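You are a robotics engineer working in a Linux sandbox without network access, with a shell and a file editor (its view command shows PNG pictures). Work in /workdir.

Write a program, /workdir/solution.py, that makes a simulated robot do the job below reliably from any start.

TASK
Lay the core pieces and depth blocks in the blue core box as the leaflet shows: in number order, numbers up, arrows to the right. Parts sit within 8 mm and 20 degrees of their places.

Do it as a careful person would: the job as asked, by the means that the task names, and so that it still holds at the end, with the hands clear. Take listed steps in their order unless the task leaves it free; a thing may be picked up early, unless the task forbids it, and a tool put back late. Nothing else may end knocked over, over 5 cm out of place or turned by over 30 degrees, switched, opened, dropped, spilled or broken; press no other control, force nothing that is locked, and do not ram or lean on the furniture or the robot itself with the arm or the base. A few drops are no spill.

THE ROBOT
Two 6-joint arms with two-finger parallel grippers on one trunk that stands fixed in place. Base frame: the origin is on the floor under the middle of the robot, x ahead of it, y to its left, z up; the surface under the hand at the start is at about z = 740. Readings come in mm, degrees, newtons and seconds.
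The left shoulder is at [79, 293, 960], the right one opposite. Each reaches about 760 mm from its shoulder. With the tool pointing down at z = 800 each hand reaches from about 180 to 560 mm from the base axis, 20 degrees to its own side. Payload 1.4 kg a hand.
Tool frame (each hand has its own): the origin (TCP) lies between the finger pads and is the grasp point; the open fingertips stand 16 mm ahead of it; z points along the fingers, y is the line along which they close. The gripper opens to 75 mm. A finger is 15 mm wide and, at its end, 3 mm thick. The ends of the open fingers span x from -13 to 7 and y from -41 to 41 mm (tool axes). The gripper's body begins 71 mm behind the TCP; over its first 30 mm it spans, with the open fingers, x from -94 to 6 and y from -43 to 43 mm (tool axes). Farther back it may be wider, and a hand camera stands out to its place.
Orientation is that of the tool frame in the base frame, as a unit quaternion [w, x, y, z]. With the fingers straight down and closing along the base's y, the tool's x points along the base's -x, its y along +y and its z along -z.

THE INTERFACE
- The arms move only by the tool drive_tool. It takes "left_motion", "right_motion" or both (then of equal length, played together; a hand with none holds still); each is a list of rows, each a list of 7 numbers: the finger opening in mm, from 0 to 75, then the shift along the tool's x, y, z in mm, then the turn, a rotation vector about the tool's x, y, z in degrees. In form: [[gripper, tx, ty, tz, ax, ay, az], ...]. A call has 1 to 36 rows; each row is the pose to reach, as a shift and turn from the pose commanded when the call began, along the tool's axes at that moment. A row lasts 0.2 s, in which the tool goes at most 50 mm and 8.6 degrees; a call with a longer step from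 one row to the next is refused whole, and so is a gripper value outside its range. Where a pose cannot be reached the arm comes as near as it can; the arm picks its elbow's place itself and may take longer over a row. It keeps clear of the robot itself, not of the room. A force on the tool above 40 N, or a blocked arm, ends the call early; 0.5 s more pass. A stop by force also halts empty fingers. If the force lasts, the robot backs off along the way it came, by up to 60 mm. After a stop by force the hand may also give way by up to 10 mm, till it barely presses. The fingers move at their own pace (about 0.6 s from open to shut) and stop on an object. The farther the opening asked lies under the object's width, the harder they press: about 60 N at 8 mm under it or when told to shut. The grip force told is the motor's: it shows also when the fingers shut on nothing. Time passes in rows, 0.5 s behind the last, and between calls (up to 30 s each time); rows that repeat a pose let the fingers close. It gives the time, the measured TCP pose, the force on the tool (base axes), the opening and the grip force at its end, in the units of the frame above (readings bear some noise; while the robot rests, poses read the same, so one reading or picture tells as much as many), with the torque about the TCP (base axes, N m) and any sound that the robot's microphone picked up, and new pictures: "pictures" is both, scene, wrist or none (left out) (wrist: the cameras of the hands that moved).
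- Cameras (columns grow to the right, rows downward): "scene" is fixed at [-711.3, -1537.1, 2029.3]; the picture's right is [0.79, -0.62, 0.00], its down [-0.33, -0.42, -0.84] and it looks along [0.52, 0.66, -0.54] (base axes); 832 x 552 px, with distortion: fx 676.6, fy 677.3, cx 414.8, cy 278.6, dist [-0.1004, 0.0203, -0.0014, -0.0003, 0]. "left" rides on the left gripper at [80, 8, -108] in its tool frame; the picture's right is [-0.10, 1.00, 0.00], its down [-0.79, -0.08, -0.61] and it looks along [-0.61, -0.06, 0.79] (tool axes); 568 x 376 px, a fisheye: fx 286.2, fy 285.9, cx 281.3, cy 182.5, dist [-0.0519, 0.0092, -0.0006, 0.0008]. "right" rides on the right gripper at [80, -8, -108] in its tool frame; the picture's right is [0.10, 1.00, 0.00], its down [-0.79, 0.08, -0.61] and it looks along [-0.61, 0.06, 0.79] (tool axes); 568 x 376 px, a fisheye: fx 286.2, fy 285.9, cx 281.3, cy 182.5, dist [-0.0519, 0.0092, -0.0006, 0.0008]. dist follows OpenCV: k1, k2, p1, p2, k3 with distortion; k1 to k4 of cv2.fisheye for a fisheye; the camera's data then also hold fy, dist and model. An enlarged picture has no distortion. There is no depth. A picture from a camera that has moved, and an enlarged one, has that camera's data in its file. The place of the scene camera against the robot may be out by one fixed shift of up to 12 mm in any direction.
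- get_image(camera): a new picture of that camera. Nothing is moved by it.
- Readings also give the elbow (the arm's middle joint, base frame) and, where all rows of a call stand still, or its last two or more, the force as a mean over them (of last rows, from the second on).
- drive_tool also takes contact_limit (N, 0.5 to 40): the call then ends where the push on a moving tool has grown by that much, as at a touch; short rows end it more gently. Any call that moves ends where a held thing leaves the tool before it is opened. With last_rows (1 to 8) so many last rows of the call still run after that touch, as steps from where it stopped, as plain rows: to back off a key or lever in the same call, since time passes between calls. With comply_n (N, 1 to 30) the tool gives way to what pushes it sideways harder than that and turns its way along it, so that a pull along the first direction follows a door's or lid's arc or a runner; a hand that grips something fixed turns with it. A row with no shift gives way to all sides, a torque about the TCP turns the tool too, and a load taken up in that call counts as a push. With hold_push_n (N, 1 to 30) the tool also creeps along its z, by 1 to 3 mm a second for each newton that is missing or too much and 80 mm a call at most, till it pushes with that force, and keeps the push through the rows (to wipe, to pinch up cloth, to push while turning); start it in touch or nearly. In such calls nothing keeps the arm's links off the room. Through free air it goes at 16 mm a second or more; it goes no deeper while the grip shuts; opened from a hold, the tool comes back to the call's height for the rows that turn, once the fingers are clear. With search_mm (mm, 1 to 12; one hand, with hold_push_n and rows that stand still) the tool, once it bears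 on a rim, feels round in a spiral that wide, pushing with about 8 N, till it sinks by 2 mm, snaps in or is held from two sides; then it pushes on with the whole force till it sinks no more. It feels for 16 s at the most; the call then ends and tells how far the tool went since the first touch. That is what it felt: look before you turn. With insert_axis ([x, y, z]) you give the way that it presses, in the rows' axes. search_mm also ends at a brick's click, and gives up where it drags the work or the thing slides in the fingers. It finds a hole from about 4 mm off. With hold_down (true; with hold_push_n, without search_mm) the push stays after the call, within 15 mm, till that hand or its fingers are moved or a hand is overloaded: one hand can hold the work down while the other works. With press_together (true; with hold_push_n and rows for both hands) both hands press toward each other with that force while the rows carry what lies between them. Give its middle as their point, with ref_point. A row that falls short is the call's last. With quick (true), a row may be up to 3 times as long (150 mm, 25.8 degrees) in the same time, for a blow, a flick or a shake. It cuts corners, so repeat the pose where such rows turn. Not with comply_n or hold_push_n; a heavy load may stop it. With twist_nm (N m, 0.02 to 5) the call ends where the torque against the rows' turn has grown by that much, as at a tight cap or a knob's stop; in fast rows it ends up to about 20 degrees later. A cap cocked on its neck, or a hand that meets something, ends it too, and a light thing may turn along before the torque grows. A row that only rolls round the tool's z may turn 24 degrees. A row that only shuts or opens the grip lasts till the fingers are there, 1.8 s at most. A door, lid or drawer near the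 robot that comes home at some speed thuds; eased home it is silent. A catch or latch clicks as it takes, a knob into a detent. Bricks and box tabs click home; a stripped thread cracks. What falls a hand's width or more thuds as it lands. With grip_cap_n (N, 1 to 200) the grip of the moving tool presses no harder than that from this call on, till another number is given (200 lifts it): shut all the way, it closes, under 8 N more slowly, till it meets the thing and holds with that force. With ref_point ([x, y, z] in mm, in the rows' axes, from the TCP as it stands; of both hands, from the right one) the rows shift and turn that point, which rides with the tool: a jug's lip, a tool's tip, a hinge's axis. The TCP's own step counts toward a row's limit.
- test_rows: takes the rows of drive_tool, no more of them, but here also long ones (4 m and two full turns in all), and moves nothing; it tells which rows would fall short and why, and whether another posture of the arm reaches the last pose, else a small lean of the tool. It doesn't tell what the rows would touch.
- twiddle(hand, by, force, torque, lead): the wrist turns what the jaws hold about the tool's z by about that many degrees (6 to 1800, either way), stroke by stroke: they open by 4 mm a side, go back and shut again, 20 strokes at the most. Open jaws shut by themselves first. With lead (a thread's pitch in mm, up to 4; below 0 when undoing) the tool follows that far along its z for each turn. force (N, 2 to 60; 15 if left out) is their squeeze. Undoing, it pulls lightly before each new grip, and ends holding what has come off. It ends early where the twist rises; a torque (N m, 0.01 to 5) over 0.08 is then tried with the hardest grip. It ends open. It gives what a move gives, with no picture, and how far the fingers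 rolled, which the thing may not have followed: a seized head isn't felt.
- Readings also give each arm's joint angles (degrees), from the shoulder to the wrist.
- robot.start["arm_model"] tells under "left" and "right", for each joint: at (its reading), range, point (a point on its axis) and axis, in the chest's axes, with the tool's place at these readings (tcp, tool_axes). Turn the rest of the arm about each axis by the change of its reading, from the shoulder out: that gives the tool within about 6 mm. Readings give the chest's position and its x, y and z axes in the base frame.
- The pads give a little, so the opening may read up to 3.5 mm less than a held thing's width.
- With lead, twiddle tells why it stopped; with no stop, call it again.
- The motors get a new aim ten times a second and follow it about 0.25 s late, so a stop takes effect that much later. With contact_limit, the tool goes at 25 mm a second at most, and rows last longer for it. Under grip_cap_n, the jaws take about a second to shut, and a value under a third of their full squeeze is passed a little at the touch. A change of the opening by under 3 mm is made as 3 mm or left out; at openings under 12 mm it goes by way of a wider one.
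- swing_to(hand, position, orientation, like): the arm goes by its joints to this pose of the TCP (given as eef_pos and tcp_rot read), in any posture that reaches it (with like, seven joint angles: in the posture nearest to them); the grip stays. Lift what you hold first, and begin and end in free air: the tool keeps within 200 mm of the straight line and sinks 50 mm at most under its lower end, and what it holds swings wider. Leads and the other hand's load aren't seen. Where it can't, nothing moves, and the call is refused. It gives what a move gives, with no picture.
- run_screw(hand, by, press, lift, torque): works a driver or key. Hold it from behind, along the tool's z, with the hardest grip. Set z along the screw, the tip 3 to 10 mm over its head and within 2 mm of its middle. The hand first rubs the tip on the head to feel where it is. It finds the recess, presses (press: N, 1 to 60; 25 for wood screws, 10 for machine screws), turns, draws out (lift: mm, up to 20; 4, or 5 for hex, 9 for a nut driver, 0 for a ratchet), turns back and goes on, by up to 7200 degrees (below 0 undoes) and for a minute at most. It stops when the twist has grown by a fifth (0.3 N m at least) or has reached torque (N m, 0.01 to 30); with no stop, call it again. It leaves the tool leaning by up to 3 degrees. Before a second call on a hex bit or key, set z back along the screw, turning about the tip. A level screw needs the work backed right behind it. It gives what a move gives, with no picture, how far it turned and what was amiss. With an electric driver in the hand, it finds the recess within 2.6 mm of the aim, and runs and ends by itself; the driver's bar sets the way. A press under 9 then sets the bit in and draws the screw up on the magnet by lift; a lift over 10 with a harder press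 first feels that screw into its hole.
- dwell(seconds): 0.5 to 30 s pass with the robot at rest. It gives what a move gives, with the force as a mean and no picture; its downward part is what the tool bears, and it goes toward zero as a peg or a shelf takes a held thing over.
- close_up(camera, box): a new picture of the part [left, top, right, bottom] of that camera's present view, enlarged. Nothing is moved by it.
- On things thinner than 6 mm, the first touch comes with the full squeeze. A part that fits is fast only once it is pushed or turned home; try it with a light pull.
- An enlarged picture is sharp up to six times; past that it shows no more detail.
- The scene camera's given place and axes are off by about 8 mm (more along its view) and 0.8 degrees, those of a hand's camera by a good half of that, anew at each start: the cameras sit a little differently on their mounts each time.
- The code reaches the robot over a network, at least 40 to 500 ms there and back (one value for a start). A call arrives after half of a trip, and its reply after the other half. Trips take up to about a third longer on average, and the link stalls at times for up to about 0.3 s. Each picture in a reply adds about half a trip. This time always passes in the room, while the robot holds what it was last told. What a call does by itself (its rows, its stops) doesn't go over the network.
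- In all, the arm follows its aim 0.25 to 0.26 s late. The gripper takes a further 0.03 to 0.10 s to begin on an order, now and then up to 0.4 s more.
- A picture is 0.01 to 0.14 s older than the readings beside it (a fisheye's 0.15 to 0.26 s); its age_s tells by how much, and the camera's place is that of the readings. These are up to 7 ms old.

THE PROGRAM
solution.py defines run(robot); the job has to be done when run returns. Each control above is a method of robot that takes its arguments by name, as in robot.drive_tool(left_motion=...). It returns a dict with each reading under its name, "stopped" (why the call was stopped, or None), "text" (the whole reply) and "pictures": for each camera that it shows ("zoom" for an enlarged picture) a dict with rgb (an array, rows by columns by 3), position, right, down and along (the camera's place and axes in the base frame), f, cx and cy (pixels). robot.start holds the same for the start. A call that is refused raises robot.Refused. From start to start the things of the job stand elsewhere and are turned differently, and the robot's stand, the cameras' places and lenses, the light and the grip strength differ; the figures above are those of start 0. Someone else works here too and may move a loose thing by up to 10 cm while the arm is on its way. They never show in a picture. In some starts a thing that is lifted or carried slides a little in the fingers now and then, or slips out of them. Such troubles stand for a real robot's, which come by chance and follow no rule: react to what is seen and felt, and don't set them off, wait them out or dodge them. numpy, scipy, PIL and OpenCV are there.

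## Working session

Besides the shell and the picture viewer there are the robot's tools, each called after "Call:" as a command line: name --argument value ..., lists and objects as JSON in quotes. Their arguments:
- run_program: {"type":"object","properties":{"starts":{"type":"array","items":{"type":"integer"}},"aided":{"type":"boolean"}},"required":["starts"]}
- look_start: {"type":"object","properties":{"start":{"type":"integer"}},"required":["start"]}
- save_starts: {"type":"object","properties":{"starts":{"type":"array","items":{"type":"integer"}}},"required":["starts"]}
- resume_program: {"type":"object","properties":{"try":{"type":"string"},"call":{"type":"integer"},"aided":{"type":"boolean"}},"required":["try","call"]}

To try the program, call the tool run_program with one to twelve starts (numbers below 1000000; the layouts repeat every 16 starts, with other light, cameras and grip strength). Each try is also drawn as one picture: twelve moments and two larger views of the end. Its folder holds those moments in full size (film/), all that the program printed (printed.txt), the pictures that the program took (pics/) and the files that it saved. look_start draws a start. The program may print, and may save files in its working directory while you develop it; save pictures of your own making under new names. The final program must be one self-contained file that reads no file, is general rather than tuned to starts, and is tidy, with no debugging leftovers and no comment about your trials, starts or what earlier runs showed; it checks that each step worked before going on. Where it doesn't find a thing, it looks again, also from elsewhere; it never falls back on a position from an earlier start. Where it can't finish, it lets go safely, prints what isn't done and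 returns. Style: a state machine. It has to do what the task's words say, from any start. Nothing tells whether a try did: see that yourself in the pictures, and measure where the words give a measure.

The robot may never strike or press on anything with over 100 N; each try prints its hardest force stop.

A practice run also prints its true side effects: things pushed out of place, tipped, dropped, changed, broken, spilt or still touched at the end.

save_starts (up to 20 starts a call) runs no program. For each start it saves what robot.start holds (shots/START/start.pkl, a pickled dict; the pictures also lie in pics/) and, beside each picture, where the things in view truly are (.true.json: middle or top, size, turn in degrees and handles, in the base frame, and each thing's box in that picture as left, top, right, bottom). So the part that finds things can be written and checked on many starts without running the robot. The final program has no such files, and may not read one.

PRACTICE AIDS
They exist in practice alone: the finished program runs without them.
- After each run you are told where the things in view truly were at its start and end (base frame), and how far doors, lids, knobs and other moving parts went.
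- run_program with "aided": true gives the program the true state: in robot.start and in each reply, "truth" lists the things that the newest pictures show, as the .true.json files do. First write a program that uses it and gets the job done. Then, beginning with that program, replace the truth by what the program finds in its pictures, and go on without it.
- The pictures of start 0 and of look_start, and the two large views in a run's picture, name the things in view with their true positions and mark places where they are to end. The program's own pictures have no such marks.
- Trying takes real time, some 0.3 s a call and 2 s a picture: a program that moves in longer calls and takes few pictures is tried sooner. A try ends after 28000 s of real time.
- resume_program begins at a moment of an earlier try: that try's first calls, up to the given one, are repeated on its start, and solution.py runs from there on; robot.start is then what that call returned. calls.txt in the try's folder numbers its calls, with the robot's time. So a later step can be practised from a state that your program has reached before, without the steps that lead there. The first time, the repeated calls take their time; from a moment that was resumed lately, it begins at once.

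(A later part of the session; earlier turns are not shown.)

```bash
cd /workdir; cat src/7_parts.py
```

```text
# ----------------------------------------------------------------------- parts in view

# How far a part may be from a guess, as shifts and turns in its own frame.
SEATED = np.array([8, 2, 0.6, 20, 0.6, 1.5])
SEATED_BLOCK = np.array([8, 2, 1, 12, 4, 6])
LYING = np.array([8, 8, 8, 20, 12, 12])
HELD = np.array([4, 1.5, 2.5, 10, 6, 1.5])
HALF_TURN = turned(z=180)
LEGIBLE = 0.76
THERE = 0.65
WELL_FITTED = 0.78
BLOCK_ATTITUDES = [turned(y=90), turned(y=-90), turned(x=180), turned(x=90), turned(x=-90), turned(x=45),
                   turned(x=-45)]


def correlation(patch, shown, template):
    """The normed cross-correlation with the template at each shift, over the shown pixels only."""
    ones = np.ones_like(template)
    count, patch_sum, patch_squares, template_sum, template_squares, products = (
        cv2.matchTemplate(image, kernel, cv2.TM_CCORR)
        for image, kernel in ((shown, ones), (patch, ones), (patch ** 2, ones),
                              (shown, template), (shown, template ** 2), (patch, template)))
    count = count.clip(1)
    spreads = (patch_squares - patch_sum ** 2 / count) * (template_squares - template_sum ** 2 / count)
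    return (products - patch_sum * template_sum / count) / np.sqrt(spreads.clip(1.0))


@dataclass
class Sighting:
    score: float
    part: Part
    pose: np.ndarray
    holder: Holder = None
    read: bool = False


class Finder:
    """Finds and measures parts in one located view."""

    def __init__(self, view, holders, parts):
        self.view, self.holders, self.parts = view, holders, parts
        self.grey = view.image.mean(-1)

    def obstacles(self, part):
        return self.holders + [other for other in self.parts if other is not part and other.pose is not None]

    def exposure(self, part, where):
        """The share of the part that the view would show, and the share of that in its colour."""
        points = apply(where, part.surface)
        weights = dot(part.areas @ where[:3, :3].T, unit(self.view.eye - points))
        points, weights = points[weights > 0], weights[weights > 0]
        seen = weights * self.view.sees(points, self.obstacles(part))
        coloured = lookup(self.view.showing(part.material), self.view.project(points))
        return seen.sum() / weights.sum(), seen @ coloured / max(seen.sum(), 1)

    def read_mark(self, part, where, slide, roll):
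        """Seek the mark near that pose; gives the likeness, or None if it is out of sight, and the pose."""
        height, width = part.template.shape
        sway = 4 if part.is_block else round(np.radians(roll) * RADIUS)
        flat = grid(np.arange(width + 4 * slide) - width / 2 - 2 * slide + 0.5,
                    np.arange(height + 4 * sway) - height / 2 - 2 * sway + 0.5) / 2
        skin = part.skin(flat)
        outward = np.array([0, 0, 1.0]) if part.is_block else skin * (0, 1, 1) / RADIUS
        pixels = self.view.project(apply(where, skin))
        facing = dot(outward, unit(local(where, self.view.eye) - skin)) > 0.2
        shown = (facing & (lookup(self.view.free, pixels) > 0.99)).astype(np.float32)
        patch = lookup(self.grey, pixels)
        patch = (patch - blurred(patch * shown, 14) / (blurred(shown, 14) + 1e-6)) * shown
        template = part.template - blurred(part.template, 14)
        likeness = correlation(patch, shown, template)
        in_sight = cv2.matchTemplate(shown, abs(part.template) / abs(part.template).sum(), cv2.TM_CCORR)
        likeness[in_sight < 0.8] = 0
        row, column = np.unravel_index(likeness.argmax(), likeness.shape)
        along, across = column / 2 - slide, row / 2 - sway
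        if likeness[row, column] > 0.6:
            change = shifted(along, across) if part.is_block else shifted(along) @ turned(-np.degrees(across / RADIUS))
            return likeness[row, column], where @ change
        ink = apply(where, part.skin(grid((-10, 0, 10), (-6, 6)).reshape(-1, 2) * (0.5 if part.is_block else 1.0)))
        hidden = in_sight[2 * sway, 2 * slide] < 0.97 or not self.view.sees(ink, self.obstacles(part)).all()
        return None if hidden else likeness[row, column], where

    def fit(self, part, guess, spread, start=None, reaches=(5, 3, 2)):
        """The pose near the guess at which the part's edges meet those of the picture, and how well."""
        view, obstacles = self.view, self.obstacles(part)
        where = guess if start is None else start
        for reach in reaches:
            points, tangents = view.edges(part, where, obstacles, with_mark=True)
            pixels, normals, found = view.match_edges(points, tangents, reach)
            points, pixels, normals = local(where, points[found]), pixels[found], normals[found]
            for _ in range(3):
                misses, slopes = view.misfit(apply(where, points), pixels, normals)
                rows = twist_rows(points, slopes @ where[:3, :3], 0)
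                weights = trust(misses, reach) / reach ** 2
                change = np.linalg.solve(rows.T @ (rows * weights[:, None]) + np.diag(spread ** -2.0),
                                         rows.T @ (weights * misses) - twist(inv(guess) @ where) / spread ** 2)
                where = where @ pose(change[:3], change[3:])
        points, tangents = view.edges(part, where, obstacles)
        return where, view.agreement(points, tangents) * min(1, len(points) / 25)

    def nearest_seat(self, part, where, play=0.0):
        """The holder and the seated pose, up to play off the channel's middle, that would look like this pose."""
        for holder in self.holders:
            eye, inside = local(holder.pose, self.view.eye), inv(holder.pose) @ where
            along, across, _ = eye + (inside[:3, 3] - eye) * (eye[2] - holder.seat) / (eye[2] - inside[2, 3])
            channel = min(holder.channels, key=lambda y: abs(y - across))
            if (abs(channel - across) < 14 and abs(inside[2, 3] - holder.seat) < 14 and abs(inside[0, 0]) > 0.96
                    and abs(along) + part.length / 2 < holder.half_length + 5):
                seat = holder.seat_pose(np.clip(across, channel - play, channel + play), along)
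                seat = seat @ turned(z=0 if inside[0, 0] > 0 else 180)
                return holder, seat @ turned(angle_about(seat[:3, 0], seat[:3, 2], where[:3, 2]))
        return None, None

    def fit_seated(self, part, guess):
        """The best agreement, pose and holder for the part seated in the channel near the guess."""
        best = (0, guess, None)
        for play in (3, 0):
            holder, seat = self.nearest_seat(part, guess, play)
            if holder is not None and best[0] < WELL_FITTED:
                spread = SEATED_BLOCK if part.is_block else SEATED
                where, agreement = self.fit(part, seat, spread, self.read_mark(part, seat, 3, 15)[1])
                best = max(best, (agreement, where, holder), key=itemgetter(0))
        return best

    def judge(self, part, where, agreement, holder=None):
        """Weigh edges, colour and mark into a score; over THERE the part is there."""
        shown, coloured = self.exposure(part, where)
        likeness = self.read_mark(part, where, 2, 6)[0]
        score = min(agreement, 2 * shown + 0.1, coloured + 0.35)
        if likeness is not None:
            score = min(score + 0.12, (score + 2 * likeness) / 2.9) if likeness > LEGIBLE else 0
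        return Sighting(score, part, where, holder, likeness is not None)

    def measure(self, part, guess, may_be_loose=True):
        """The best sighting of a part that lies near the guess."""
        guess = self.read_mark(part, guess, 8, 30)[1]
        agreement, where, holder = self.fit_seated(part, guess)
        if may_be_loose and agreement < WELL_FITTED:
            loose, loose_agreement = self.fit(part, guess, LYING, reaches=(7, 5, 3, 2))
            agreement, where, holder = max((agreement, where, holder), self.fit_seated(part, loose), key=itemgetter(0))
            # Nothing floats: a part that is parallel to a channel and close over it lies in it.
            askew = holder is None or norm(np.cross(loose[:3, 0], holder.pose[:3, 0])) > 0.08
            if askew and loose_agreement > agreement + 0.12:
                agreement, where, holder = loose_agreement, loose, None
        return self.judge(part, where, agreement, holder)

    def measure_held(self, part, tool, guess):
        """The best sighting of the part between the fingers; it may have slid or swung there."""
        best = None
        for slide, swing, sink in product((14, 40), (0, 12, -12, 25, -25, 40, -40), (0, 6)):
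            turn = tool @ shifted(z=PAD + sink) @ turned(y=swing) @ shifted(z=-PAD) @ inv(tool)
            start = self.read_mark(part, turn @ guess, slide, 25)[1]
            sighting = self.judge(part, *self.fit(part, start, HELD))
            if best is None or sighting.score > best.score + 0.03:
                best = sighting
            if best.score > WELL_FITTED:
                break
        return best

    def confirm(self, part):
        """Measure the part that the view was taken for; if it is not where it was, it is lost."""
        sighting = self.measure(part, part.pose)
        if sighting.score > THERE:
            self.accept(sighting)
        else:
            part.put(None)

    def track(self, part):
        """Bring another part up to date where the view shows it well. Tells whether it may still be there."""
        shown, coloured = self.exposure(part, part.pose)
        distance = norm(part.pose[:3, 3] - self.view.eye)
        if shown < 0.45:
            return True
        if coloured < 0.3 or distance > 320 or part.holder is None:
            return coloured >= 0.3
        sighting = self.measure(part, part.pose, may_be_loose=False)
        if sighting.read and sighting.score > THERE:
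            self.accept(sighting)
        return sighting.score > THERE or shown < 0.75 or distance > 260

    def accept(self, sighting):
        sighting.part.put(sighting.pose, sighting.holder)
        sighting.part.last_seen = sighting.pose[:3, 3]
        sighting.part.sighted_in = self.view

    def cover(self, part, evidence, seed, attitude):
        """The place and heading near the seed at which the part best covers the evidence."""
        best = np.r_[seed, 0]
        for shift, turn, thinning in ((18, np.arange(-180, 180, 15), 3), (6, np.arange(-12, 13, 4), 1),
                                      (2, np.arange(-3, 4, 1.5), 1)):
            shifts = np.linspace(-shift, shift, 5)
            trials = best + grid(shifts, shifts, [0], turn).reshape(-1, 4)
            poses = pose(trials[:, :3], trials[:, 3:] * (0, 0, 1)) @ attitude
            points = apply(poses, part.surface[::thinning])
            areas = part.areas[::thinning] @ poses[:, :3, :3].swapaxes(1, 2)
            weights = dot(areas, unit(self.view.eye - points)).clip(0)
            scores = dot(weights, lookup(evidence, self.view.project(points)))
            best = trials[scores.argmax()]
        return poses[scores.argmax()], scores.max() / weights[scores.argmax()].sum()

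    def is_borne(self, part, where):
        """Whether the part would rest on something at that pose, and sink into nothing."""
        points = apply(where, part.surface)
        gaps = [body.distance(points).min() for body in self.obstacles(part)] + [points[:, 2].min() - TABLE]
        return abs(min(gaps)) < 6

    def identify(self, missing, evidence, seed, thorough):
        """The best sighting of one of the missing parts, all of one material, near the seed."""
        first = missing[0]
        where, covered = self.cover(first, evidence, seed, np.eye(4))
        if covered < 0.1:
            return None
        seats = [self.nearest_seat(first, shifted(*where[:3, 3] - holder.pose[:3, 3]) @ holder.pose)[1]
                 for holder in self.holders]
        starts = [where] + [seat for seat in seats if seat is not None][:1]
        readings = [(*self.read_mark(part, start @ turn, 8 if part.is_block else 45, 70), part)
                    for part in missing for start in starts for turn in (np.eye(4), HALF_TURN)]
        likeness, guess, part = max(readings, key=lambda reading: reading[0] or 0)
        best = self.measure(part, guess) if (likeness or 0) > 0.68 else None
        if best is not None and best.read and best.score > THERE:
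            return best
        if not thorough:
            return None
        if first.is_block:
            guesses = [(first, self.cover(first, evidence, seed, attitude)[0]) for attitude in BLOCK_ATTITUDES]
            guesses += [(first, where), (first, where @ HALF_TURN)]
        else:
            guesses = [(part, self.cover(part, evidence, seed, np.eye(4))[0]) for part in missing]
            guesses = [(part, where @ turn @ turned(roll)) for part, where in guesses
                       for turn in (np.eye(4), HALF_TURN) for roll in range(0, 360, 30)]
        best = max((self.measure(part, guess) for part, guess in guesses), key=lambda sighting: sighting.score)
        sure = best.read or (best.score > 0.72 and self.exposure(best.part, best.pose)[0] > 0.7
                             and self.is_borne(best.part, best.pose))
        return best if sure and best.score > THERE else None

    def search(self, thorough):
        """Look all over the view for the parts whose place is not known."""
        view = self.view
        over_table = view.over_table(self.holders)
        for material in dict.fromkeys(part.material for part in self.parts if part.pose is None):
            tried = []
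            while len(tried) < 8:
                missing = [part for part in self.parts if part.pose is None and part.material == material]
                unclaimed = over_table.copy()
                for part in self.parts:
                    if part.pose is not None and part.material == material:
                        view.paint(unclaimed, apply(part.pose, part.corners), 0)
                coloured = filled(view.showing(material) * view.free) * unclaimed
                density, places = view.from_above(coloured, TABLE + 32, 3.0)
                density = blurred(density, 4) - 0.8 * blurred(density, 14)
                density[norm(places - view.eye, axis=-1) > 0.7 * SIGHT] = 0
                for seed in tried:
                    density[norm(places - seed, axis=-1) < 35] = 0
                if not missing or density.max() < 0.35:
                    break
                tried.append(places[np.unravel_index(density.argmax(), density.shape)])
                evidence = blurred((2 * coloured - 1) * view.free, 2)
                for height in (26, 60) if thorough else (26,):
                    share = (view.eye[2] - TABLE - height) / (view.eye[2] - tried[-1][2])
                    sighting = self.identify(missing, evidence, view.eye + (tried[-1] - view.eye) * share, thorough)
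                    if sighting is not None:
                        self.accept(sighting)
                        break
```

```bash
cd /workdir; cat src/8_plan.py
```

```text
# ---------------------------------------------------------------------------- planning

HOVER = 55.0
RELEASE_PLAY = 3.0
EXTRA_MOVE = 2.5
SLACK = 3.0


def hand_points(gap):
    """Points on the fingers, the palm and the camera, in the tool's frame."""
    shares = np.array([0, 0.06, 0.13, 0.22, 0.33, 0.46, 0.62, 0.8, 1])[:, None, None]
    tip, root = (np.vstack([end, (end[1] + end[3]) / 2]) for end in (FINGER[:4], FINGER[4:]))
    finger = (tip + shares * (root - tip)).reshape(-1, 3) + (0, gap / 2, 0)
    return np.vstack([finger, finger * (1, -1, 1), PALM, CAMERA_BODY])


def lean_of(poses):
    """The angle of the poses' z axes against the upright."""
    return np.degrees(np.arccos(poses[..., 2, 2].clip(-1, 1)))


def roll_of(where):
    """How far a lying part is rolled about its axis from having its number up."""
    return np.degrees(np.arctan2(where[2, 1], where[2, 2]))


@dataclass
class Grips:
    """Ways to hold a part: tool poses in its frame, its width between the pads, and a cost for each."""

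    tools: np.ndarray
    widths: np.ndarray
    costs: np.ndarray

    def only(self, chosen):
        return Grips(self.tools[chosen], self.widths[chosen], self.costs[chosen])


@dataclass
class Move:
    """One part from where it is to a channel, in the grip of one arm."""

    cost: float
    arm: Arm
    grip: np.ndarray
    width: float
    holder: Holder
    place: np.ndarray
    final: bool

    @property
    def target(self):
        return self.holder.pose @ self.place

    @property
    def grips(self):
        return Grips(self.grip[None], np.array([self.width]), np.zeros(1))


@dataclass
class Berth:
    """Where a part comes down beside its neighbour, where it passes the end wall, and where it is let go."""

    entry: np.ndarray
    passage: np.ndarray
    final: np.ndarray


class Planner:
    """Chooses the arm, the grip and, where one move is not enough, a channel to rest the part in."""

    def __init__(self, site, parts):
        self.site, self.parts = site, parts
        self.shunned = []

    def others(self, part):
        return [other for other in self.parts if other is not part and other.pose is not None]

    def home(self, part):
        """Where the part is laid: a little to the left, so that the last of its row has room."""
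        row = [other for other in self.parts if other.row == part.row]
        leftward = 1.5 if part is row[0] else 2.5 if part is row[-1] else 3.0
        return self.site.box.seat_pose(ROWS[part.row], part.along - leftward)

    def room(self, part, poses, holder):
        """By pose, how far the part stays from the left and right end walls and, coming down, from other parts."""
        points = apply(poses, np.vstack([part.corners[::2], part.surface[::4]]))
        along = local(holder.pose, points)[..., 0]
        between = np.full(len(poses), 12.0)
        for other, lift in product(self.others(part), (0, 20, 40)):
            between = np.minimum(between, other.distance(points + (0, 0, lift)).min(-1))
        return np.array([holder.half_length + along.min(-1), holder.half_length - along.max(-1), between])

    def berth(self, part, target, holder, final):
        """How the part gets down to the target, or None if there is no room."""
        offsets = np.arange(-8, 16.1, 0.25)
        poses = pose(offsets[:, None] * holder.pose[:3, 0]) @ target
        left, right, between = self.room(part, poses, holder)
        room = np.min([left, between] if final else [left, right, between], 0)
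        entry = (np.minimum(room, 8.5) - 0.05 * abs(offsets)).argmax()
        if room[entry] < 3.5:
            return None
        if not final:
            return Berth(poses[entry], poses[entry], poses[entry])
        return Berth(poses[entry], poses[min(entry, np.nonzero(right > 6.3)[0][-1])], target)

    def touching(self, part, where):
        """The other parts that the part would touch or nearly so, coming down to that pose; deepest first."""
        points = np.vstack([apply(shifted(z=lift) @ where, part.surface) for lift in (0, 20, 40)])
        overlaps = {other: (9 - other.distance(points, 9.0)).sum() for other in self.others(part)}
        return sorted((other for other in overlaps if overlaps[other] > 0), key=overlaps.get, reverse=True)

    def grips(self, part, where, wide):
        """The ways to take the part from above as it lies; wide adds those that turn it far over."""
        up = where[2, :3]
        if part.is_block:
            kinds = [(closing, width, cost) for closing, width, cost in (((0, 1, 0), 42, 0), ((1, 0, 0), 24, 0.7))
                     if abs(up @ closing) < 0.65 and (wide or width == 42)]
            centre, leans, sinks = (0, 0, 9), (0,), (0, -3)
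            tilts = (0, 8, -8, 16, -16, 24, -24) + (32, -32, 40, -40, 47, -47) * wide
        else:
            kinds = [(np.cross(up, (1, 0, 0)), 42, 0)]
            centre, leans, sinks = (0, 0, 0), (0, 4, -4, 8, -8, 12, -12) + (20, -20, 30, -30) * wide, (0, -1.5)
            tilts = (0, 8, -8, 16, -16, 24, -24)
        tools, widths, costs = [], [], []
        for closing, width, cost in kinds:
            level = frame(unit(np.array([np.cross(closing, up), closing, np.cross(np.cross(closing, up), closing)])),
                          centre)
            lean, flip, tilt, sink = np.array(list(product(leans, (0, 180), tilts, sinks)), float).T[..., None]
            tools.extend(level @ pose(turn=lean * (1, 0, 0)) @ pose(turn=flip * (0, 0, 1))
                         @ pose(turn=tilt * (0, 1, 0)) @ DOWN @ pose((sink - PAD) * (0, 0, 1)))
            widths.extend([width] * len(sink))
            costs.extend(cost + 0.4 * (sink[:, 0] < 0))
        return Grips(np.reshape(tools, (-1, 4, 4)), np.array(widths, float), np.array(costs))

    def clearance(self, part, tools, gap):
        """How far the hand stays from everything but the part."""
        points = apply(tools, hand_points(gap))
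        clearance = (points[..., 2] - TABLE).min(-1)
        for body in self.site.found + self.others(part):
            clearance = np.minimum(clearance, body.distance(points, 5.0).min(-1) - 2 * isinstance(body, Part))
        return clearance

    def headroom(self, part, tool, width):
        """How far above that pose the fingers had better open, so as not to bear on the holder."""
        lifts = np.arange(0, 4.1, 0.5)
        clearance = self.clearance(part, pose(np.outer(lifts, (0, 0, 1))) @ tool, width + 2 * RELEASE_PLAY)
        return lifts[(np.minimum(clearance, 0.5) - 0.3 * lifts).argmax()]

    def strain(self, arm, tools, slack):
        """A cost for coming near the ends of the joints, at the poses or above them."""
        angles = arm.angles_for(np.stack([tools, shifted(z=80) @ tools]))
        margin = arm.chain.margin(angles).min(0)
        stretch = (55 - angles[..., 2].min(0)).clip(0) / 25
        return np.where(margin > 2 - slack, ((12 - margin).clip(0) / 9) ** 2 + stretch ** 2, np.inf)

    def costs(self, part, poses, grips, slack=0.0):
        """The cost, by arm, pose and grip, of having the hand round the part there; slack eases the limits."""
        tools = poses[:, None] @ grips.tools
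        lean = 180 - lean_of(tools)
        costs = np.full((2,) + lean.shape, np.inf)
        upright = lean < 50
        costs[:, upright] = [self.strain(arm, tools[upright], slack) + 0.7 * (lean[upright] / 20) ** 2
                             for arm in self.site.arms]
        for width in set(grips.widths):
            chosen = np.isfinite(costs).any(0) & (grips.widths == width)
            clearance = self.clearance(part, tools[chosen], width + 2 * RELEASE_PLAY)
            costs[:, chosen] += np.where(clearance > -3.5 - slack, ((1.5 - clearance).clip(0) / 2) ** 2, np.inf)
        return costs

    def allows(self, part, move):
        """Whether the move can still be made, with the grip as it has turned out."""
        costs = self.costs(part, move.target[None], move.grips, SLACK)
        return np.isfinite(costs[self.site.arms.index(move.arm)]).all()

    def free_places(self, part):
        """Stretches of channel, other than its own place, in which the part could rest, either way round."""
        holders, poses = [], []
        for holder in self.site.found:
            reach = holder.half_length - part.size - 6
            seats = np.array([holder.seat_pose(channel, along) @ turn for channel in holder.channels
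                              for along in np.linspace(-reach, reach, 9) for turn in (np.eye(4), HALF_TURN)])
            seats = seats[self.room(part, seats, holder).min(0) > 7]
            for point in self.shunned:
                seats = seats[norm(seats[:, :3, 3] - point, axis=1) > 50]
            away = norm(seats[:, :3, 3] - self.home(part)[:3, 3], axis=1) > 20
            seats = seats[away | (seats[:, :3, 0] @ self.site.box.pose[:3, 0] < 0)]
            holders.extend([holder] * len(seats))
            poses.extend(seats)
        return holders, np.reshape(poses, (-1, 4, 4))

    def onward_costs(self, part, places, penalties):
        """What it costs to get the part home from each of the places, in one move or two."""
        grips = self.grips(part, np.eye(4), False)
        grips = grips.only(grips.costs == 0)
        there = self.costs(part, places, grips)
        once = (there + self.costs(part, self.home(part)[None], grips)).min((0, 2)) + EXTRA_MOVE + penalties
        by_grip = (there + once[:, None]).min(1, keepdims=True)
        return np.minimum(once, (there + by_grip).min((0, 2)) + EXTRA_MOVE)

    def attitudes(self, part, where):
        """How the part may be set down on its way to lying number up, and what is then left to do."""
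        if lean_of(where) < 12:
            return [(np.eye(4), 0.0)]
        if part.is_block:
            choices = [(shifted(z=drop) @ turned(roll), abs(roll) / 6 + drop / 6)
                       for roll in range(-30, 31, 15) if abs(roll) < lean_of(where) - 5 for drop in (0, 6)]
            choices += [(shifted(z=4) @ turned(y=pitch), 3.0) for pitch in (14, -14)]
            return choices + [(shifted(z=3) @ turned(y=pitch), 18.0) for pitch in (90, -90) if lean_of(where) > 110]
        roll = roll_of(where)
        rolls = {np.sign(roll) * max(0, abs(roll) - step) for step in (0, 12, 18, 24, 30, 36, 44, 52, 60)}
        # Off the channel's middle, the lower of two leaning fingers has more room.
        return [(shifted(0, aside, abs(aside) / 3) @ turned(rest), abs(rest) / 4 + abs(aside) / 8)
                for rest in rolls for aside in (0, 4.5, -4.5)]

    def plan(self, part, where, homeward=True, held=None, slack=0.0):
        """The next move for the part, or None. If it is held, the arm and the grip are given."""
        arms, box = self.site.arms, self.site.box
        if held is None:
            grips = self.grips(part, where, bool(lean_of(where) > 12 or slack))
            taking = self.costs(part, where[None], grips, slack)[:, 0] + grips.costs
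        else:
            grips = held.grips
            taking = np.array([[0 if arm is held.arm else np.inf] for arm in arms])
        possible = np.isfinite(taking).any(0)
        grips, taking = grips.only(possible), taking[:, None, possible]
        if not possible.any():
            return None

        def cheapest(holders, poses, left_to_do, final):
            costs = taking + self.costs(part, poses, grips, slack) + np.reshape(left_to_do, (-1, 1))
            arm, place, grip = np.unravel_index(costs.argmin(), costs.shape)
            return Move(costs.min(), arms[arm], grips.tools[grip], grips.widths[grip], holders[place],
                        inv(holders[place].pose) @ poses[place], final)

        rolls = np.array([0] if part.is_block else [0, 4, -4, 8, -8], float)
        homes = self.home(part) @ pose(turn=np.outer(rolls, (1, 0, 0)))
        moves = [cheapest([box] * len(homes), homes, (rolls / 4) ** 2, True)] if homeward else []
        if not moves or moves[0].cost > EXTRA_MOVE:
            holders, places = self.free_places(part)
            if homeward and part.holder is not None and lean_of(where) > 12:
                holders.append(part.holder)
                places = np.vstack([places, [where @ turned(-roll_of(where))]])
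            penalties = np.array([30 * (holder is box and not homeward) for holder in holders])
            onward = self.onward_costs(part, places, penalties).clip(max=60)
            distances = norm(places[:, :3, 3] - where[:3, 3], axis=1)
            onward += distances / 1000 - (distances < 1)
            for attitude, left_to_do in self.attitudes(part, where):
                moves.append(cheapest(holders, places @ attitude, onward + left_to_do, False))
        best = min(moves, key=lambda move: move.cost)
        return best if np.isfinite(best.cost) else None

    def viewpoint(self, arm, point, distance, headings, slope=8):
        """A tool pose from which the camera looks down on the point, that far ahead of the tool's axis."""
        heading, pitch, roll = np.array(list(product(headings, range(-36, 37, 6), range(-30, 31, 6))), float).T
        tools = (pose(turn=np.outer(heading, (0, 0, 1))) @ DOWN
                 @ pose(turn=np.outer(pitch, (0, 1, 0))) @ pose(turn=np.outer(roll, (1, 0, 0))))
        rays = tools[:, :3, :3] @ turned(y=-slope)[:3, 2]
        tools[:, :3, 3] = point - distance * rays - tools[:, :3, :3] @ arm.mount[:3, 3]
        lowest = apply(tools, hand_points(75))[..., 2].min(-1)
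        margin = arm.chain.margin(arm.angles_for(tools))
        costs = norm(rays[:, :2], axis=1) + (180 - lean_of(tools)) / 90 + (12 - margin).clip(0) / 50
        costs[(margin < 3) | (lowest < TABLE + 75)] = np.inf
        return tools[costs.argmin()], costs.min()
```

```bash
cd /workdir; cat src/9_job.py
```

```text
# ----------------------------------------------------------------------------- the job

TOUCH = 14.0
PUSH = 25.0
OVER_END_WALL = 31.0
TRIES_PER_PART = 20
# Shift and turn up to which a part counts as in its place: when just laid, and later on.
WELL_LAID = (5.2, 10.0)
IN_PLACE = (6.2, 15.0)


class State(Enum):
    SURVEY = auto()
    CHOOSE = auto()
    RELOCATE = auto()
    SEARCH = auto()
    APPROACH = auto()
    GRASP = auto()
    CARRY = auto()
    DIVERT = auto()
    LOWER = auto()
    SHIFT = auto()
    RELEASE = auto()
    INSPECT = auto()
    FINISH = auto()
    DONE = auto()


class Job:
    """The state machine: each state is the method of its name, which gives the next state."""

    def __init__(self, robot):
        self.robot = robot
        self.arms = [Arm(robot, "left"), Arm(robot, "right")]
        self.site = Site(self.arms)
        self.parts = [Part(*entry) for entry in LEAFLET]
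        self.planner = Planner(self.site, self.parts)
        self.tries = dict.fromkeys(self.parts, 0)
        self.laid, self.doubted, self.given_up = set(), set(), set()
        self.located, self.astray, self.relocations = True, [], 0
        self.parked = set()
        self.inspected = False
        self.part = None
        self.move = None
        self.holding = False
        self.setbacks = 0
        self.berth = None

    def run(self):
        state, refusals = State.SURVEY, 0
        while state is not State.DONE:
            try:
                state = getattr(self, state.name.lower())()
            except self.robot.Refused as refusal:
                print(f"A call was refused: {refusal}")
                refusals += 1
                if refusals > 8:
                    return self.report()
                state = State.DIVERT if self.holding else State.FINISH if refusals > 5 else state

    # Moving and looking.

    def travel_height(self):
        tops = [apply(part.pose, part.corners)[:, 2].max() for part in self.parts
                if part.pose is not None and not (self.holding and part is self.part)]
        return max(tops + [TABLE + 60]) + 58

    def travel(self, arm, tool):
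        """Go there; if something stops the arm, try a higher way. Tells whether it arrived."""
        for higher in (0, 30, 60):
            if arm.travel(tool, self.travel_height() + higher):
                return True
            if self.holding and not self.has_part():
                break
        return False

    def park(self, arm):
        rest = pose((250, 490 * arm.sign, TABLE + 220)) @ turned(z=35 * arm.sign) @ DOWN
        if arm not in self.parked and self.travel(arm, rest):
            self.parked.add(arm)

    def go(self, arm, tool):
        """Bring the tool there, with the other arm out of the way."""
        for other in self.arms:
            if other is not arm:
                self.park(other)
        self.parked.discard(arm)
        return self.travel(arm, tool)

    def go_to_see(self, arms, point, distance, headings=(0, 90, -90), slope=8):
        """Bring the camera of the arm that does it best over the point; gives that arm, or None."""
        choices = [(*self.planner.viewpoint(arm, point, distance, headings, slope), arm) for arm in arms]
        tool, cost, arm = min(choices, key=lambda choice: choice[1] - choice[2].sign * point[1] / 1000)
        if not self.holding:
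            arm.opening = 75.0
        return arm if np.isfinite(cost) and self.go(arm, tool) else None

    def find_holder(self, arms, holder, near, moved=False):
        """Look for the box or a tray from high up, first over that point and then round it."""
        for shift in ((0, 0), (0, 90), (0, -90), (-80, 0), (80, 0), (0, 180), (0, -180)):
            arm = self.go_to_see(arms, np.r_[near + shift, TABLE], 370, (0,))
            if arm is not None and self.site.discover(self.take_view(arm), holder, self.parts, moved):
                return True
        print(f"The {holder.colour} was not found.")
        return False

    def take_view(self, arm):
        if self.holding:
            self.part.put(arm.tool @ inv(self.move.grip))
        return View(arm, arm.picture(WIDE))

    def look(self, arm, wanted=None):
        """Take a picture and bring all it shows up to date, above all the wanted part. Tells whether it showed."""
        view = self.take_view(arm)
        self.located, self.astray = self.site.locate(view, self.parts)
        if not self.located:
            return False
        finder = Finder(view, self.site.found, self.parts)
        if self.holding:
            tool = view.pose @ inv(arm.camera_mount(arm.error))
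            sighting = finder.measure_held(wanted, tool, tool @ inv(self.move.grip))
            if sighting.score > THERE:
                finder.accept(sighting)
                self.move.grip = inv(sighting.pose) @ tool
        elif wanted is not None and wanted.pose is not None:
            finder.confirm(wanted)
        for part in self.parts:
            if part is not wanted and part.pose is not None and not finder.track(part):
                self.doubted.add(part)
        finder.search(thorough=wanted is not None and wanted.pose is None)
        self.doubted -= {part for part in self.parts if part.sighted_in is view}
        return wanted is None or wanted.sighted_in is view

    def unsure(self):
        return [part for part in self.parts
                if (part.pose is None or part in self.doubted) and part not in self.given_up]

    def offset(self, part):
        """Shift and turn of the part from its place in the leaflet, in the box's axes."""
        return twist(inv(self.site.box.seat_pose(ROWS[part.row], part.along)) @ part.pose)

    def is_home(self, part):
        if part.pose is None:
            return False
        shift, turn = IN_PLACE if part in self.laid or self.tries[part] > 5 else WELL_LAID
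        offset = self.offset(part)
        return norm(offset[:3]) < shift and norm(offset[3:]) < turn

    def lies_at(self, part, target, holder):
        """Whether the part is seated so near the target that it need not leave its channel."""
        return (part.holder is holder and norm(part.pose[:3, 3] - target[:3, 3]) < 15
                and part.pose[:3, 0] @ target[:3, 0] > 0.95)

    def has_part(self):
        return abs(self.move.arm.gap - self.move.width + 1) < 6

    def count_try(self, part):
        """Tells whether the part is worth another try."""
        self.tries[part] += 1
        if self.tries[part] > TRIES_PER_PART:
            self.given_up.add(part)
        return part not in self.given_up

    def dropped(self):
        """The part has left the fingers somewhere under the hand."""
        print(f"The {self.part.name} slipped out of the hand.")
        arm = self.move.arm
        self.holding = False
        self.part.put(None)
        self.part.last_seen = arm.tool[:3, 3]
        arm.set_fingers(self.move.width + 2 * RELEASE_PLAY)
        return State.CHOOSE

    def set_back(self):
        """Something went amiss with the part in hand: try once more, then put it down elsewhere."""
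        self.setbacks += 1
        return State.DIVERT if self.setbacks % 2 == 0 else State.CARRY

    def set_down(self, tool):
        """Slide the part along just over its seat, pushing back a neighbour that lies too near, and seat it."""
        arm = self.move.arm
        arm.move(shifted(z=2) @ tool, tool, contact_limit=PUSH)
        arm.settle(tool, 1.2, contact_limit=TOUCH)
        return State.RELEASE

    def release_tool(self, where):
        """The tool's pose for letting the part go there."""
        tool = where @ self.move.grip
        return shifted(z=self.planner.headroom(self.part, tool, self.move.width)) @ tool

    def report(self):
        undone = [part.name for part in self.parts if not self.is_home(part)]
        print("Not in place: " + ", ".join(undone) if undone else "All parts lie in the box as the leaflet shows.")

    # What to move next.

    def best_move(self, part, homeward):
        return (self.planner.plan(part, part.pose, homeward)
                or self.planner.plan(part, part.pose, homeward, slack=SLACK))

    def next_move(self, waiting):
        """The first waiting part with its move, or what has to be moved before it."""
        planner, box, part = self.planner, self.site.box, waiting[0]
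        home = planner.home(part)
        if not self.lies_at(part, home, box) and planner.berth(part, home, box, True) is None:
            # A stranger goes first; between two rightful neighbours, the later one makes room.
            blockers = planner.touching(part, home) or [part]
            blocker = min(blockers, key=lambda other: (self.is_home(other), other.along < part.along))
            return blocker, self.best_move(blocker, False)
        if part.row == len(ROWS) - 1:
            # The last free channel is about to be filled: what needs it as a resting place goes first.
            for later in waiting[1:]:
                move = planner.plan(later, later.pose)
                if move is not None and (later.holder is box or not move.final) and lean_of(later.pose) < 12:
                    move = planner.plan(later, later.pose, False)
                    if move is not None and move.cost < 30:
                        return later, move
        move = self.best_move(part, True)
        loose = [other for other in planner.touching(part, part.pose) if other.holder is None]
        return (loose[0], self.best_move(loose[0], False)) if move is None and loose else (part, move)

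    # The states.

    def survey(self):
        """Find the box and the trays, and learn how each camera sits on its hand."""
        site = self.site
        site.forget()
        for arm, own_tray in zip(self.arms, site.holders[1:]):
            if not self.find_holder([arm], site.box, np.array([420, 30 * arm.sign])):
                return State.FINISH
            for along in (30, 0, 60):
                point = apply(site.box.pose, np.array([-along * arm.sign, -10, 15.0]))[0]
                if self.go_to_see([arm], point, 270, (0,), 32):
                    site.locate(self.take_view(arm), self.parts)
                    if site.learn_fingers(View(arm, arm.picture(FINGERTIPS))):
                        break
            if not self.find_holder([arm], own_tray, np.array([420, 340 * arm.sign])):
                return State.FINISH
            for along in (60, -60):
                if self.go_to_see([arm], apply(own_tray.pose, np.array([along, 0, 25.0]))[0], 230, (90, -90)):
                    self.look(arm)
        return State.CHOOSE

    def choose(self):
        """Take up the first part of the leaflet that is not in its place, or what is in its way."""
        if self.astray:
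            return State.RELOCATE
        if self.unsure():
            return State.SEARCH
        self.laid = {part for part in self.parts if self.is_home(part)}
        waiting = [part for part in self.parts if part not in self.laid | self.given_up]
        if not waiting:
            return State.FINISH if self.inspected else State.INSPECT
        self.inspected = False
        if not self.count_try(waiting[0]):
            return State.CHOOSE
        self.part, self.move = self.next_move(waiting)
        if self.move is None:
            self.doubted.add(self.part)
            return State.CHOOSE
        return State.APPROACH

    def relocate(self):
        """Find the holders again that no longer show where they were; if that has not helped, start afresh."""
        astray, self.astray = self.astray, []
        self.relocations += 1
        if self.relocations % 2 == 0 and not self.holding:
            return State.SURVEY
        for holder in astray:
            self.find_holder([self.move.arm] if self.holding else self.arms, holder, holder.pose[:2, 3], moved=True)
        return self.set_back() if self.holding else State.CHOOSE

    def search(self):
        """Look for a doubted or lost part where it was last, then farther and farther from there."""
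        part, doubted = self.unsure()[0], set(self.doubted)
        start = self.site.box.pose[:3, 3] if part.last_seen is None else part.last_seen
        spots = grid((240, 360, 480, 600), np.arange(-600, 601, 150), [TABLE + 25]).reshape(-1, 3)
        spots = sorted(spots, key=lambda spot: norm(spot - start))
        first = np.r_[start[:2], TABLE + 25]
        for point, headings in [(first, (90, -90)), (first, (0,))] + [(spot, (0, 90, -90)) for spot in spots]:
            arm = self.go_to_see(self.arms, point, 230, headings)
            found = arm is not None and self.look(arm, part)
            self.doubted &= doubted
            if found or (not self.located and self.count_try(part)):
                return State.CHOOSE
        self.given_up.add(part)
        return State.CHOOSE

    def approach(self):
        """Hover over the part and see that it still lies as planned for."""
        part, move, arm = self.part, self.move, self.move.arm
        expected, was_home = part.pose, self.is_home(part)
        plays = np.array([7, 5.5, 4.5, RELEASE_PLAY])
        clear = [min(1, self.planner.clearance(part, expected @ move.grip, move.width + 2 * play)) for play in plays]
        arm.opening = move.width + 2 * plays[np.argmax(clear >= np.max(clear) - 0.2)]
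        if not (self.go(arm, shifted(z=HOVER) @ expected @ move.grip) and self.look(arm, part)):
            return State.CHOOSE
        change = difference(part.pose, expected)
        as_planned = norm(change[:3]) < 8 and norm(change[3:]) < 7 and self.is_home(part) == was_home
        return State.GRASP if as_planned else State.CHOOSE

    def grasp(self):
        """Go down round the part, shut the fingers, and check that it is between them."""
        part, move, arm = self.part, self.move, self.move.arm
        tool = part.pose @ move.grip
        arm.move(shifted(z=HOVER - 12) @ tool, tool, contact_limit=TOUCH)
        if norm(difference(tool, arm.tool)[:3]) < 6:
            arm.settle(tool, contact_limit=TOUCH)
        if norm(difference(tool, arm.tool)[:3]) < 4:
            opening = arm.opening
            arm.set_fingers(0)
            if self.has_part():
                self.holding, self.setbacks = True, 0
                slip = twist(inv(tool) @ arm.tool)
                move.grip = move.grip @ pose(slip[:3] * (1, 0, 1), slip[3:] * (1, 1, 0))
                return State.SHIFT if self.lies_at(part, move.target, move.holder) else State.CARRY
            arm.set_fingers(opening)
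        arm.move(shifted(z=HOVER) @ arm.tool)
        self.look(arm, part)
        return State.CHOOSE

    def carry(self):
        """Bring the part over its channel, and measure it in the fingers and its neighbours below."""
        part, move, arm = self.part, self.move, self.move.arm
        self.go(arm, shifted(z=HOVER) @ move.target @ move.grip)
        for _ in range(3):
            if not self.has_part():
                return self.dropped()
            measured = self.look(arm, part)
            self.berth = self.planner.berth(part, move.target, move.holder, move.final)
            if self.setbacks >= 6:
                self.berth = self.berth or Berth(move.target, move.target, move.target)
                return State.LOWER
            if not self.located:
                return State.RELOCATE
            if self.berth is None or not self.planner.allows(part, move):
                self.setbacks += 1
                return State.DIVERT
            hover = shifted(z=HOVER) @ self.berth.entry @ move.grip
            miss = difference(hover, arm.tool)
            if measured and norm(miss[:3]) < 20 and norm(miss[3:]) < 7:
                return State.LOWER
            arm.move(shifted(z=12) @ hover, hover)
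        return self.set_back() if move.final else State.LOWER

    def divert(self):
        """Choose a free channel for the part in hand instead of the place that it was meant for."""
        move, part = self.move, self.part
        self.doubted |= set(self.planner.touching(part, move.target))
        self.planner.shunned.append(move.target[:3, 3])
        self.move = self.planner.plan(part, move.arm.tool @ inv(move.grip), False, move, SLACK) or move
        return State.CARRY

    def lower(self):
        """Let the part down clear of its neighbour and of the end wall, then slide it to its place."""
        arm = self.move.arm
        final = self.release_tool(self.berth.final)
        entry, passage = (shifted(*where[:3, 3] - self.berth.final[:3, 3]) @ final
                          for where in (self.berth.entry, self.berth.passage))
        legs = [([shifted(z=HOVER - 6) @ entry, shifted(z=3) @ entry], TOUCH)]
        if norm(entry - passage) > 0.5:
            over_wall = shifted(z=OVER_END_WALL)
            legs = [([shifted(z=HOVER - 6) @ entry, over_wall @ entry], TOUCH), ([over_wall @ passage], PUSH),
                    ([shifted(z=3) @ passage], TOUCH)]
        for waypoints, limit in legs:
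            arm.move(*waypoints, contact_limit=limit)
            if not self.has_part():
                return self.dropped()
            if difference(waypoints[-1], arm.tool)[2] < -5:
                return self.set_back() if self.setbacks < 6 else State.RELEASE
        return self.set_down(final)

    def shift(self):
        """Slide or roll the part without taking it out of its channel."""
        arm, target = self.move.arm, self.move.target
        self.berth = Berth(target, target, target)
        final = self.release_tool(target)
        arm.move(shifted(z=5) @ arm.tool, shifted(z=5) @ final, contact_limit=PUSH)
        return self.set_down(final) if self.has_part() else self.dropped()

    def release(self):
        """Let go, rise, and see how the part lies."""
        part, move, arm = self.part, self.move, self.move.arm
        arm.set_fingers(move.width + 2 * RELEASE_PLAY)
        part.put(self.berth.final, move.holder)
        part.last_seen = part.pose[:3, 3]
        self.holding, self.relocations = False, 0
        self.planner.shunned.clear()
        self.doubted.add(part)
        arm.move(shifted(z=HOVER) @ arm.tool, step=12)
        self.look(arm, part)
        return State.CHOOSE

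    def inspect(self):
        """See every part once more; one that does not show in its place is looked at more closely."""
        self.doubted = set(self.parts)
        for along in (-115, 0, 115):
            arm = self.go_to_see(self.arms, apply(self.site.box.pose, np.array([along, 0, 30.0]))[0], 230, (90, -90))
            if arm is not None:
                self.look(arm)
        self.inspected = True
        return State.CHOOSE

    def finish(self):
        for arm in self.arms:
            self.park(arm)
        self.report()
        return State.DONE


def run(robot):
    Job(robot).run()
```

```bash
cd /workdir; cat dev/tr.sh; grep -n -v "^   look" runs/012_start6/trace.txt | cut -c1-190 | grep -n -E "DIVERT|SEARCH|STOPPED|slipped|RELOC" | head -60
```

```text
#!/bin/bash
# tr.sh run from to : condensed trace
awk -v a=${2:-0} -v b=${3:-99999} '{n=($1=="look"||$1=="STOPPED")?$2:$1} n+0>=a && n+0<=b' /workdir/runs/$1/trace.txt | sed -E 's/\([0-9.]+s\)$//; s/ +/ /g; s/\[ /[/g; s/grip change/dg/; s/CHOOSE>APPROACH/PLAN/; s/GRASP>CARRY/GRASP/; s/CARRY>LOWER/CARRY/; s/LOWER>RELEASE/LOWER/; s/RELEASE>CHOOSE/REL/; s/tool z//; s/ t=[0-9]+//' | grep -v -E '^ look [0-9]+ (left|right) \[[0-9., ]*\] \[[-0-9. ]*\] [0-9.]*s $' | sed -E 's/stopped in row ([0-9]+) \((left|right) hand\): the force on the tool changed.*/touch row \1/; s/ x \(\(.*//' | cut -c1-${W:-200}
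14:25:   STOPPED 69 stopped in row 6 (left hand): the held thing left the tool; the commanded pose is now the measured one
15:26:The core piece 1 slipped out of the hand.
17:29:73 t=203 SEARCH>CHOOSE  (0.3s)
20:34:82 t=230 CARRY>DIVERT  (0.2s)
21:35:82 t=230 DIVERT>CARRY 1:[565.6 143.4 820. ] y-90 r1 p-0 LOOSE | left cost 5.9 relay -> [451. 300. 765.] r0 tool z [4. 0.] -> [3. 0.] (0.4s)
25:42:91 t=252 SEARCH>CHOOSE  (0.3s)
47:76:   STOPPED 155 stopped in row 4 (right hand): the held thing left the tool; the commanded pose is now the measured one
48:77:The core piece 3 slipped out of the hand.
50:80:158 t=413 SEARCH>CHOOSE  (0.4s)
63:101:206 t=545 CARRY>DIVERT  (0.3s)
64:102:206 t=545 DIVERT>CARRY 4:[570.8 -94.2 819.1] y-90 r1 p1 LOOSE | right cost 8.2 relay -> [ 516. -236.  765.] r0 tool z [ 7. -0.] -> [7. 0.] (0.5s)
68:109:215 t=566 SEARCH>CHOOSE  (0.4s)
71:114:222 t=584 CARRY>DIVERT  (0.3s)
72:115:222 t=584 DIVERT>CARRY 4:[572.1 -96.  819.1] y-89 r2 p1 LOOSE | right cost 8.3 relay -> [ 516. -236.  765.] r0 tool z [5. 7.] -> [3. 8.] (0.5s)
76:122:231 t=604 SEARCH>CHOOSE  (0.4s)
79:127:240 t=624 CARRY>DIVERT  (0.3s)
80:128:240 t=624 DIVERT>CARRY 4:[572.7 -93.5 819.1] y-89 r2 p1 LOOSE | right cost 8.0 relay -> [ 516. -235.  765.] r0 tool z [4. 6.] -> [2. 7.] (0.4s)
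84:135:249 t=644 SEARCH>CHOOSE  (0.4s)
87:140:256 t=662 CARRY>DIVERT  (0.3s)
88:141:256 t=662 DIVERT>CARRY 4:[573.1 -97.4 820. ] y-90 r2 p1 LOOSE | right cost 8.2 relay -> [ 517. -235.  765.] r0 tool z [5. 7.] -> [3. 8.] (0.5s)
92:148:265 t=682 SEARCH>CHOOSE  (0.4s)
95:153:272 t=700 CARRY>DIVERT  (0.4s)
96:154:272 t=700 DIVERT>CARRY 4:[571.5 -96.3 818.6] y-90 r2 p1 LOOSE | right cost 8.1 relay -> [ 517. -235.  765.] r0 tool z [5. 7.] -> [2. 8.] (0.4s)
100:161:281 t=721 SEARCH>CHOOSE  (0.4s)
103:166:288 t=739 CARRY>DIVERT  (0.3s)
104:167:288 t=739 DIVERT>CARRY 4:[573.8 -94.3 817.9] y-90 r1 p1 LOOSE | right cost 8.4 relay -> [ 517. -235.  765.] r0 tool z [5. 7.] -> [4. 7.] (0.5s)
108:174:299 t=761 SEARCH>CHOOSE  (0.4s)
190:308:564 t=1448 SEARCH>CHOOSE  (0.7s)
```

```bash
cd /workdir; W=190 dev/tr.sh 012_start6 60 110; echo; W=190 dev/tr.sh 012_start6 190 240; echo ...;  W=190 dev/tr.sh 012_start6 282 330
```

```text
68 GRASP gap 41.7 dg [0.1 -0. 0.7 -0.2 0. 0. ] F [-0.6, 0.4, 0.1] 
 STOPPED 69 stopped in row 6 (left hand): the held thing left the tool; the commanded pose is now the measured one
70 CARRY>CHOOSE 
 look 73 left [0.93, 0.87] [-1.1 -0.6 0.2] 0.3s 1:[431.1 52.6 769.4] y91 r-0 p-0
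73 SEARCH>CHOOSE 
73 PLAN 1:[431.1 52.6 769.4] y91 r-0 p-0 | left cost 1.8 HOME -> [569. 143. 769.] r0  [-4. -0.] -> [4. 0.] 
79 GRASP gap 41.7 dg [0.2 0. 0.6 -0.2 0.1 0. ] F [-2.4, 2.4, -0.3] 
82 CARRY>DIVERT 
82 DIVERT>CARRY 1:[565.6 143.4 820. ] y-90 r1 p-0 LOOSE | left cost 5.9 relay -> [451. 300. 765.] r0  [4. 0.] -> [3. 0.] 
84 CARRY gap 41.7 dg [0.5 -0. -0.6 0.2 0.2 -0. ] berth [0. 0.] 
86 LOWER miss [0.3 -0.1 -0.3 -0.1 0. -0.2] F [-1.3, -0.2, 2.4] 
89 REL 1:[451.3 298.5 765. ] y-90 r0 p0 off [0.9 0. 0. 0.2 -0. -0. ] 
91 SEARCH>CHOOSE 
91 PLAN 1:[451.4 298.2 765. ] y-91 r1 p-0 | left cost 1.6 HOME -> [569. 143. 769.] r0  [4. -8.] -> [3. -8.] 
98 GRASP gap 41.7 dg [-0. 0. 0.9 0. 0.1 -0. ] F [0.4, -0.1, -0.4] 
100 CARRY gap 41.7 dg [0.2 0.2 0.3 -0.2 -0.6 -0. ] berth [10.3 10.3] 
104 LOWER miss [-0.6 -0.1 0.7 0. 0.4 -0.3] F [-3.7, 2.1, -1.6] 
107 REL 1:[568.5 142.9 769.4] y-89 r-0 p0 off [-2.8 -0.6 0.1 -0.1 -0.1 -0.1] 
107 PLAN 2:[586.9 428.1 765.1] y90 r1 p0 | left cost 11.6 relay -> [450. 326. 765.] r0  [8. -0.] -> [-9. 0.] 

190 LOWER miss [-1. -0.3 0.6 0.1 0.1 -0.1] F [0.4, -0.5, -1.8] 
193 REL 4:[438.3 -80.6 769.4] y90 r0 p0 off [-1.6 0.7 0.1 0.2 -0. -0.2] 
193 PLAN 4:[438.3 -80.6 769.4] y90 r0 p0 | right cost 2.9 HOME -> [575. -91. 769.] r0  [-8. -0.] -> [8. 0.] 
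 look 198 right [0.94, 0.69] [0.9 0.1 0.8] 0.4s DOUBT 3
203 GRASP gap 41.8 dg [1. -0. -0. -0.4 0.2 0. ] F [0.4, -0.1, 0.4] 
206 CARRY>DIVERT 
206 DIVERT>CARRY 4:[570.8 -94.2 819.1] y-90 r1 p1 LOOSE | right cost 8.2 relay -> [516. -236. 765.] r0  [7. -0.] -> [7. 0.] 
208 CARRY gap 41.8 dg [0.3 -0.5 -0.3 0.1 0.5 0.8] berth [0. 0.] 
210 LOWER miss [-0.1 -0.1 0.4 0.1 0. -0.1] F [0.4, -0.5, -0.3] 
213 REL 4:[516.9 -235.8 764.8] y-91 r-2 p-0 off [-0. 1. -0.2 -1.8 0. -0.6] 
215 SEARCH>CHOOSE 
215 PLAN 4:[517. -235.7 764.8] y-91 r-2 p-0 | right cost 2.1 HOME -> [576. -92. 769.] r0  [4. 8.] -> [6. 8.] 
220 GRASP gap 41.8 dg [0.5 -0. 0.4 -0.2 0.1 -0. ] F [5.4, -0.8, 1.4] 
222 CARRY>DIVERT 
222 DIVERT>CARRY 4:[572.1 -96. 819.1] y-89 r2 p1 LOOSE | right cost 8.3 relay -> [516. -236. 765.] r0  [5. 7.] -> [3. 8.] 
224 CARRY gap 41.7 dg [0.6 -0.1 -0.7 -0.9 0. -0.5] berth [0. 0.] 
226 LOWER miss [-0.6 0.2 -0.9 -0.2 -0. -0. ] F [-2.8, 0.3, -2.2] 
229 REL 4:[517.2 -235.6 764.9] y-90 r-2 p0 off [0.2 1. -0.1 -2.1 -0. -0.1] 
231 SEARCH>CHOOSE 
231 PLAN 4:[517.2 -235.6 764.9] y-90 r-2 p0 | right cost 2.0 HOME -> [576. -92. 769.] r0  [4. 8.] -> [6. 8.] 
238 GRASP gap 41.7 dg [-1.6 0. 0.3 0.5 -0.5 0. ] F [2.2, 0.4, 1.9] 
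240 CARRY>DIVERT 
240 DIVERT>CARRY 4:[572.7 -93.5 819.1] y-89 r2 p1 LOOSE | right cost 8.0 relay -> [516. -235. 765.] r0  [4. 6.] -> [2. 7.] 
...
286 GRASP gap 41.8 dg [-0.7 -0. 0.8 0.2 -0. -0. ] F [-2.0, -0.6, 0.8] 
288 CARRY>DIVERT 
288 DIVERT>CARRY 4:[573.8 -94.3 817.9] y-90 r1 p1 LOOSE | right cost 8.4 relay -> [517. -235. 765.] r0  [5. 7.] -> [4. 7.] 
290 CARRY gap 41.8 dg [0.5 -0.4 -0.5 -1.5 -0.1 -0.3] berth [0. 0.] 
294 LOWER miss [-0.3 0.5 0.6 0. -0.1 -0.3] F [-0.7, -0.4, -2.4] 
297 REL 4:[517.8 -236.1 764.9] y-90 r-2 p0 off [0.8 1.1 -0.1 -2.4 -0. -0.2] 
299 SEARCH>CHOOSE 
299 PLAN 4:[517.8 -236. 764.9] y-90 r-2 p0 | right cost 2.1 HOME -> [576. -91. 769.] r0  [4. 8.] -> [6. 8.] 
303 GRASP gap 41.8 dg [0.2 0. 0.5 0. 0.2 0. ] F [-0.4, -0.5, 1.3] 
305 CARRY gap 41.8 dg [-1.1 0.5 -0.5 2.1 -0.5 0.1] berth [5. -1.5] 
311 LOWER miss [-0.3 0.9 0.1 0.1 -0.3 0.1] F [-1.8, -1.2, -2.1] 
314 REL 4:[577.4 -91.4 769.3] y-89 r-3 p0 off [-2.5 0.7 0. -3.2 -0. 0.3] 
314 PLAN 5:[583.3 -358.5 765. ] y89 r1 p-0 | right cost 4.4 relay -> [440. 5. 769.] r0  [4. -0.] -> [5. 0.] 
320 GRASP gap 41.8 dg [0.5 -0. 0.8 0.3 0.1 -0. ] F [4.8, -0.5, 3.1] 
322 CARRY gap 41.8 dg [0.2 0.7 -0.6 2.7 0.2 -0.1] berth [-0. -0.] 
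324 LOWER miss [0.2 0. -0. -0. 0.1 0.1] F [3.8, 3.5, -1.5] 
327 REL 5:[441. 3.2 769.5] y91 r-1 p0 off [-1.3 -1. 0.2 -1. -0.1 -0. ] 
327 PLAN 5:[441. 3.2 769.5] y91 r-1 p0 | left cost 0.5 HOME -> [507. 157. 769.] r0  [0. -8.] -> [1. 8.] 
```

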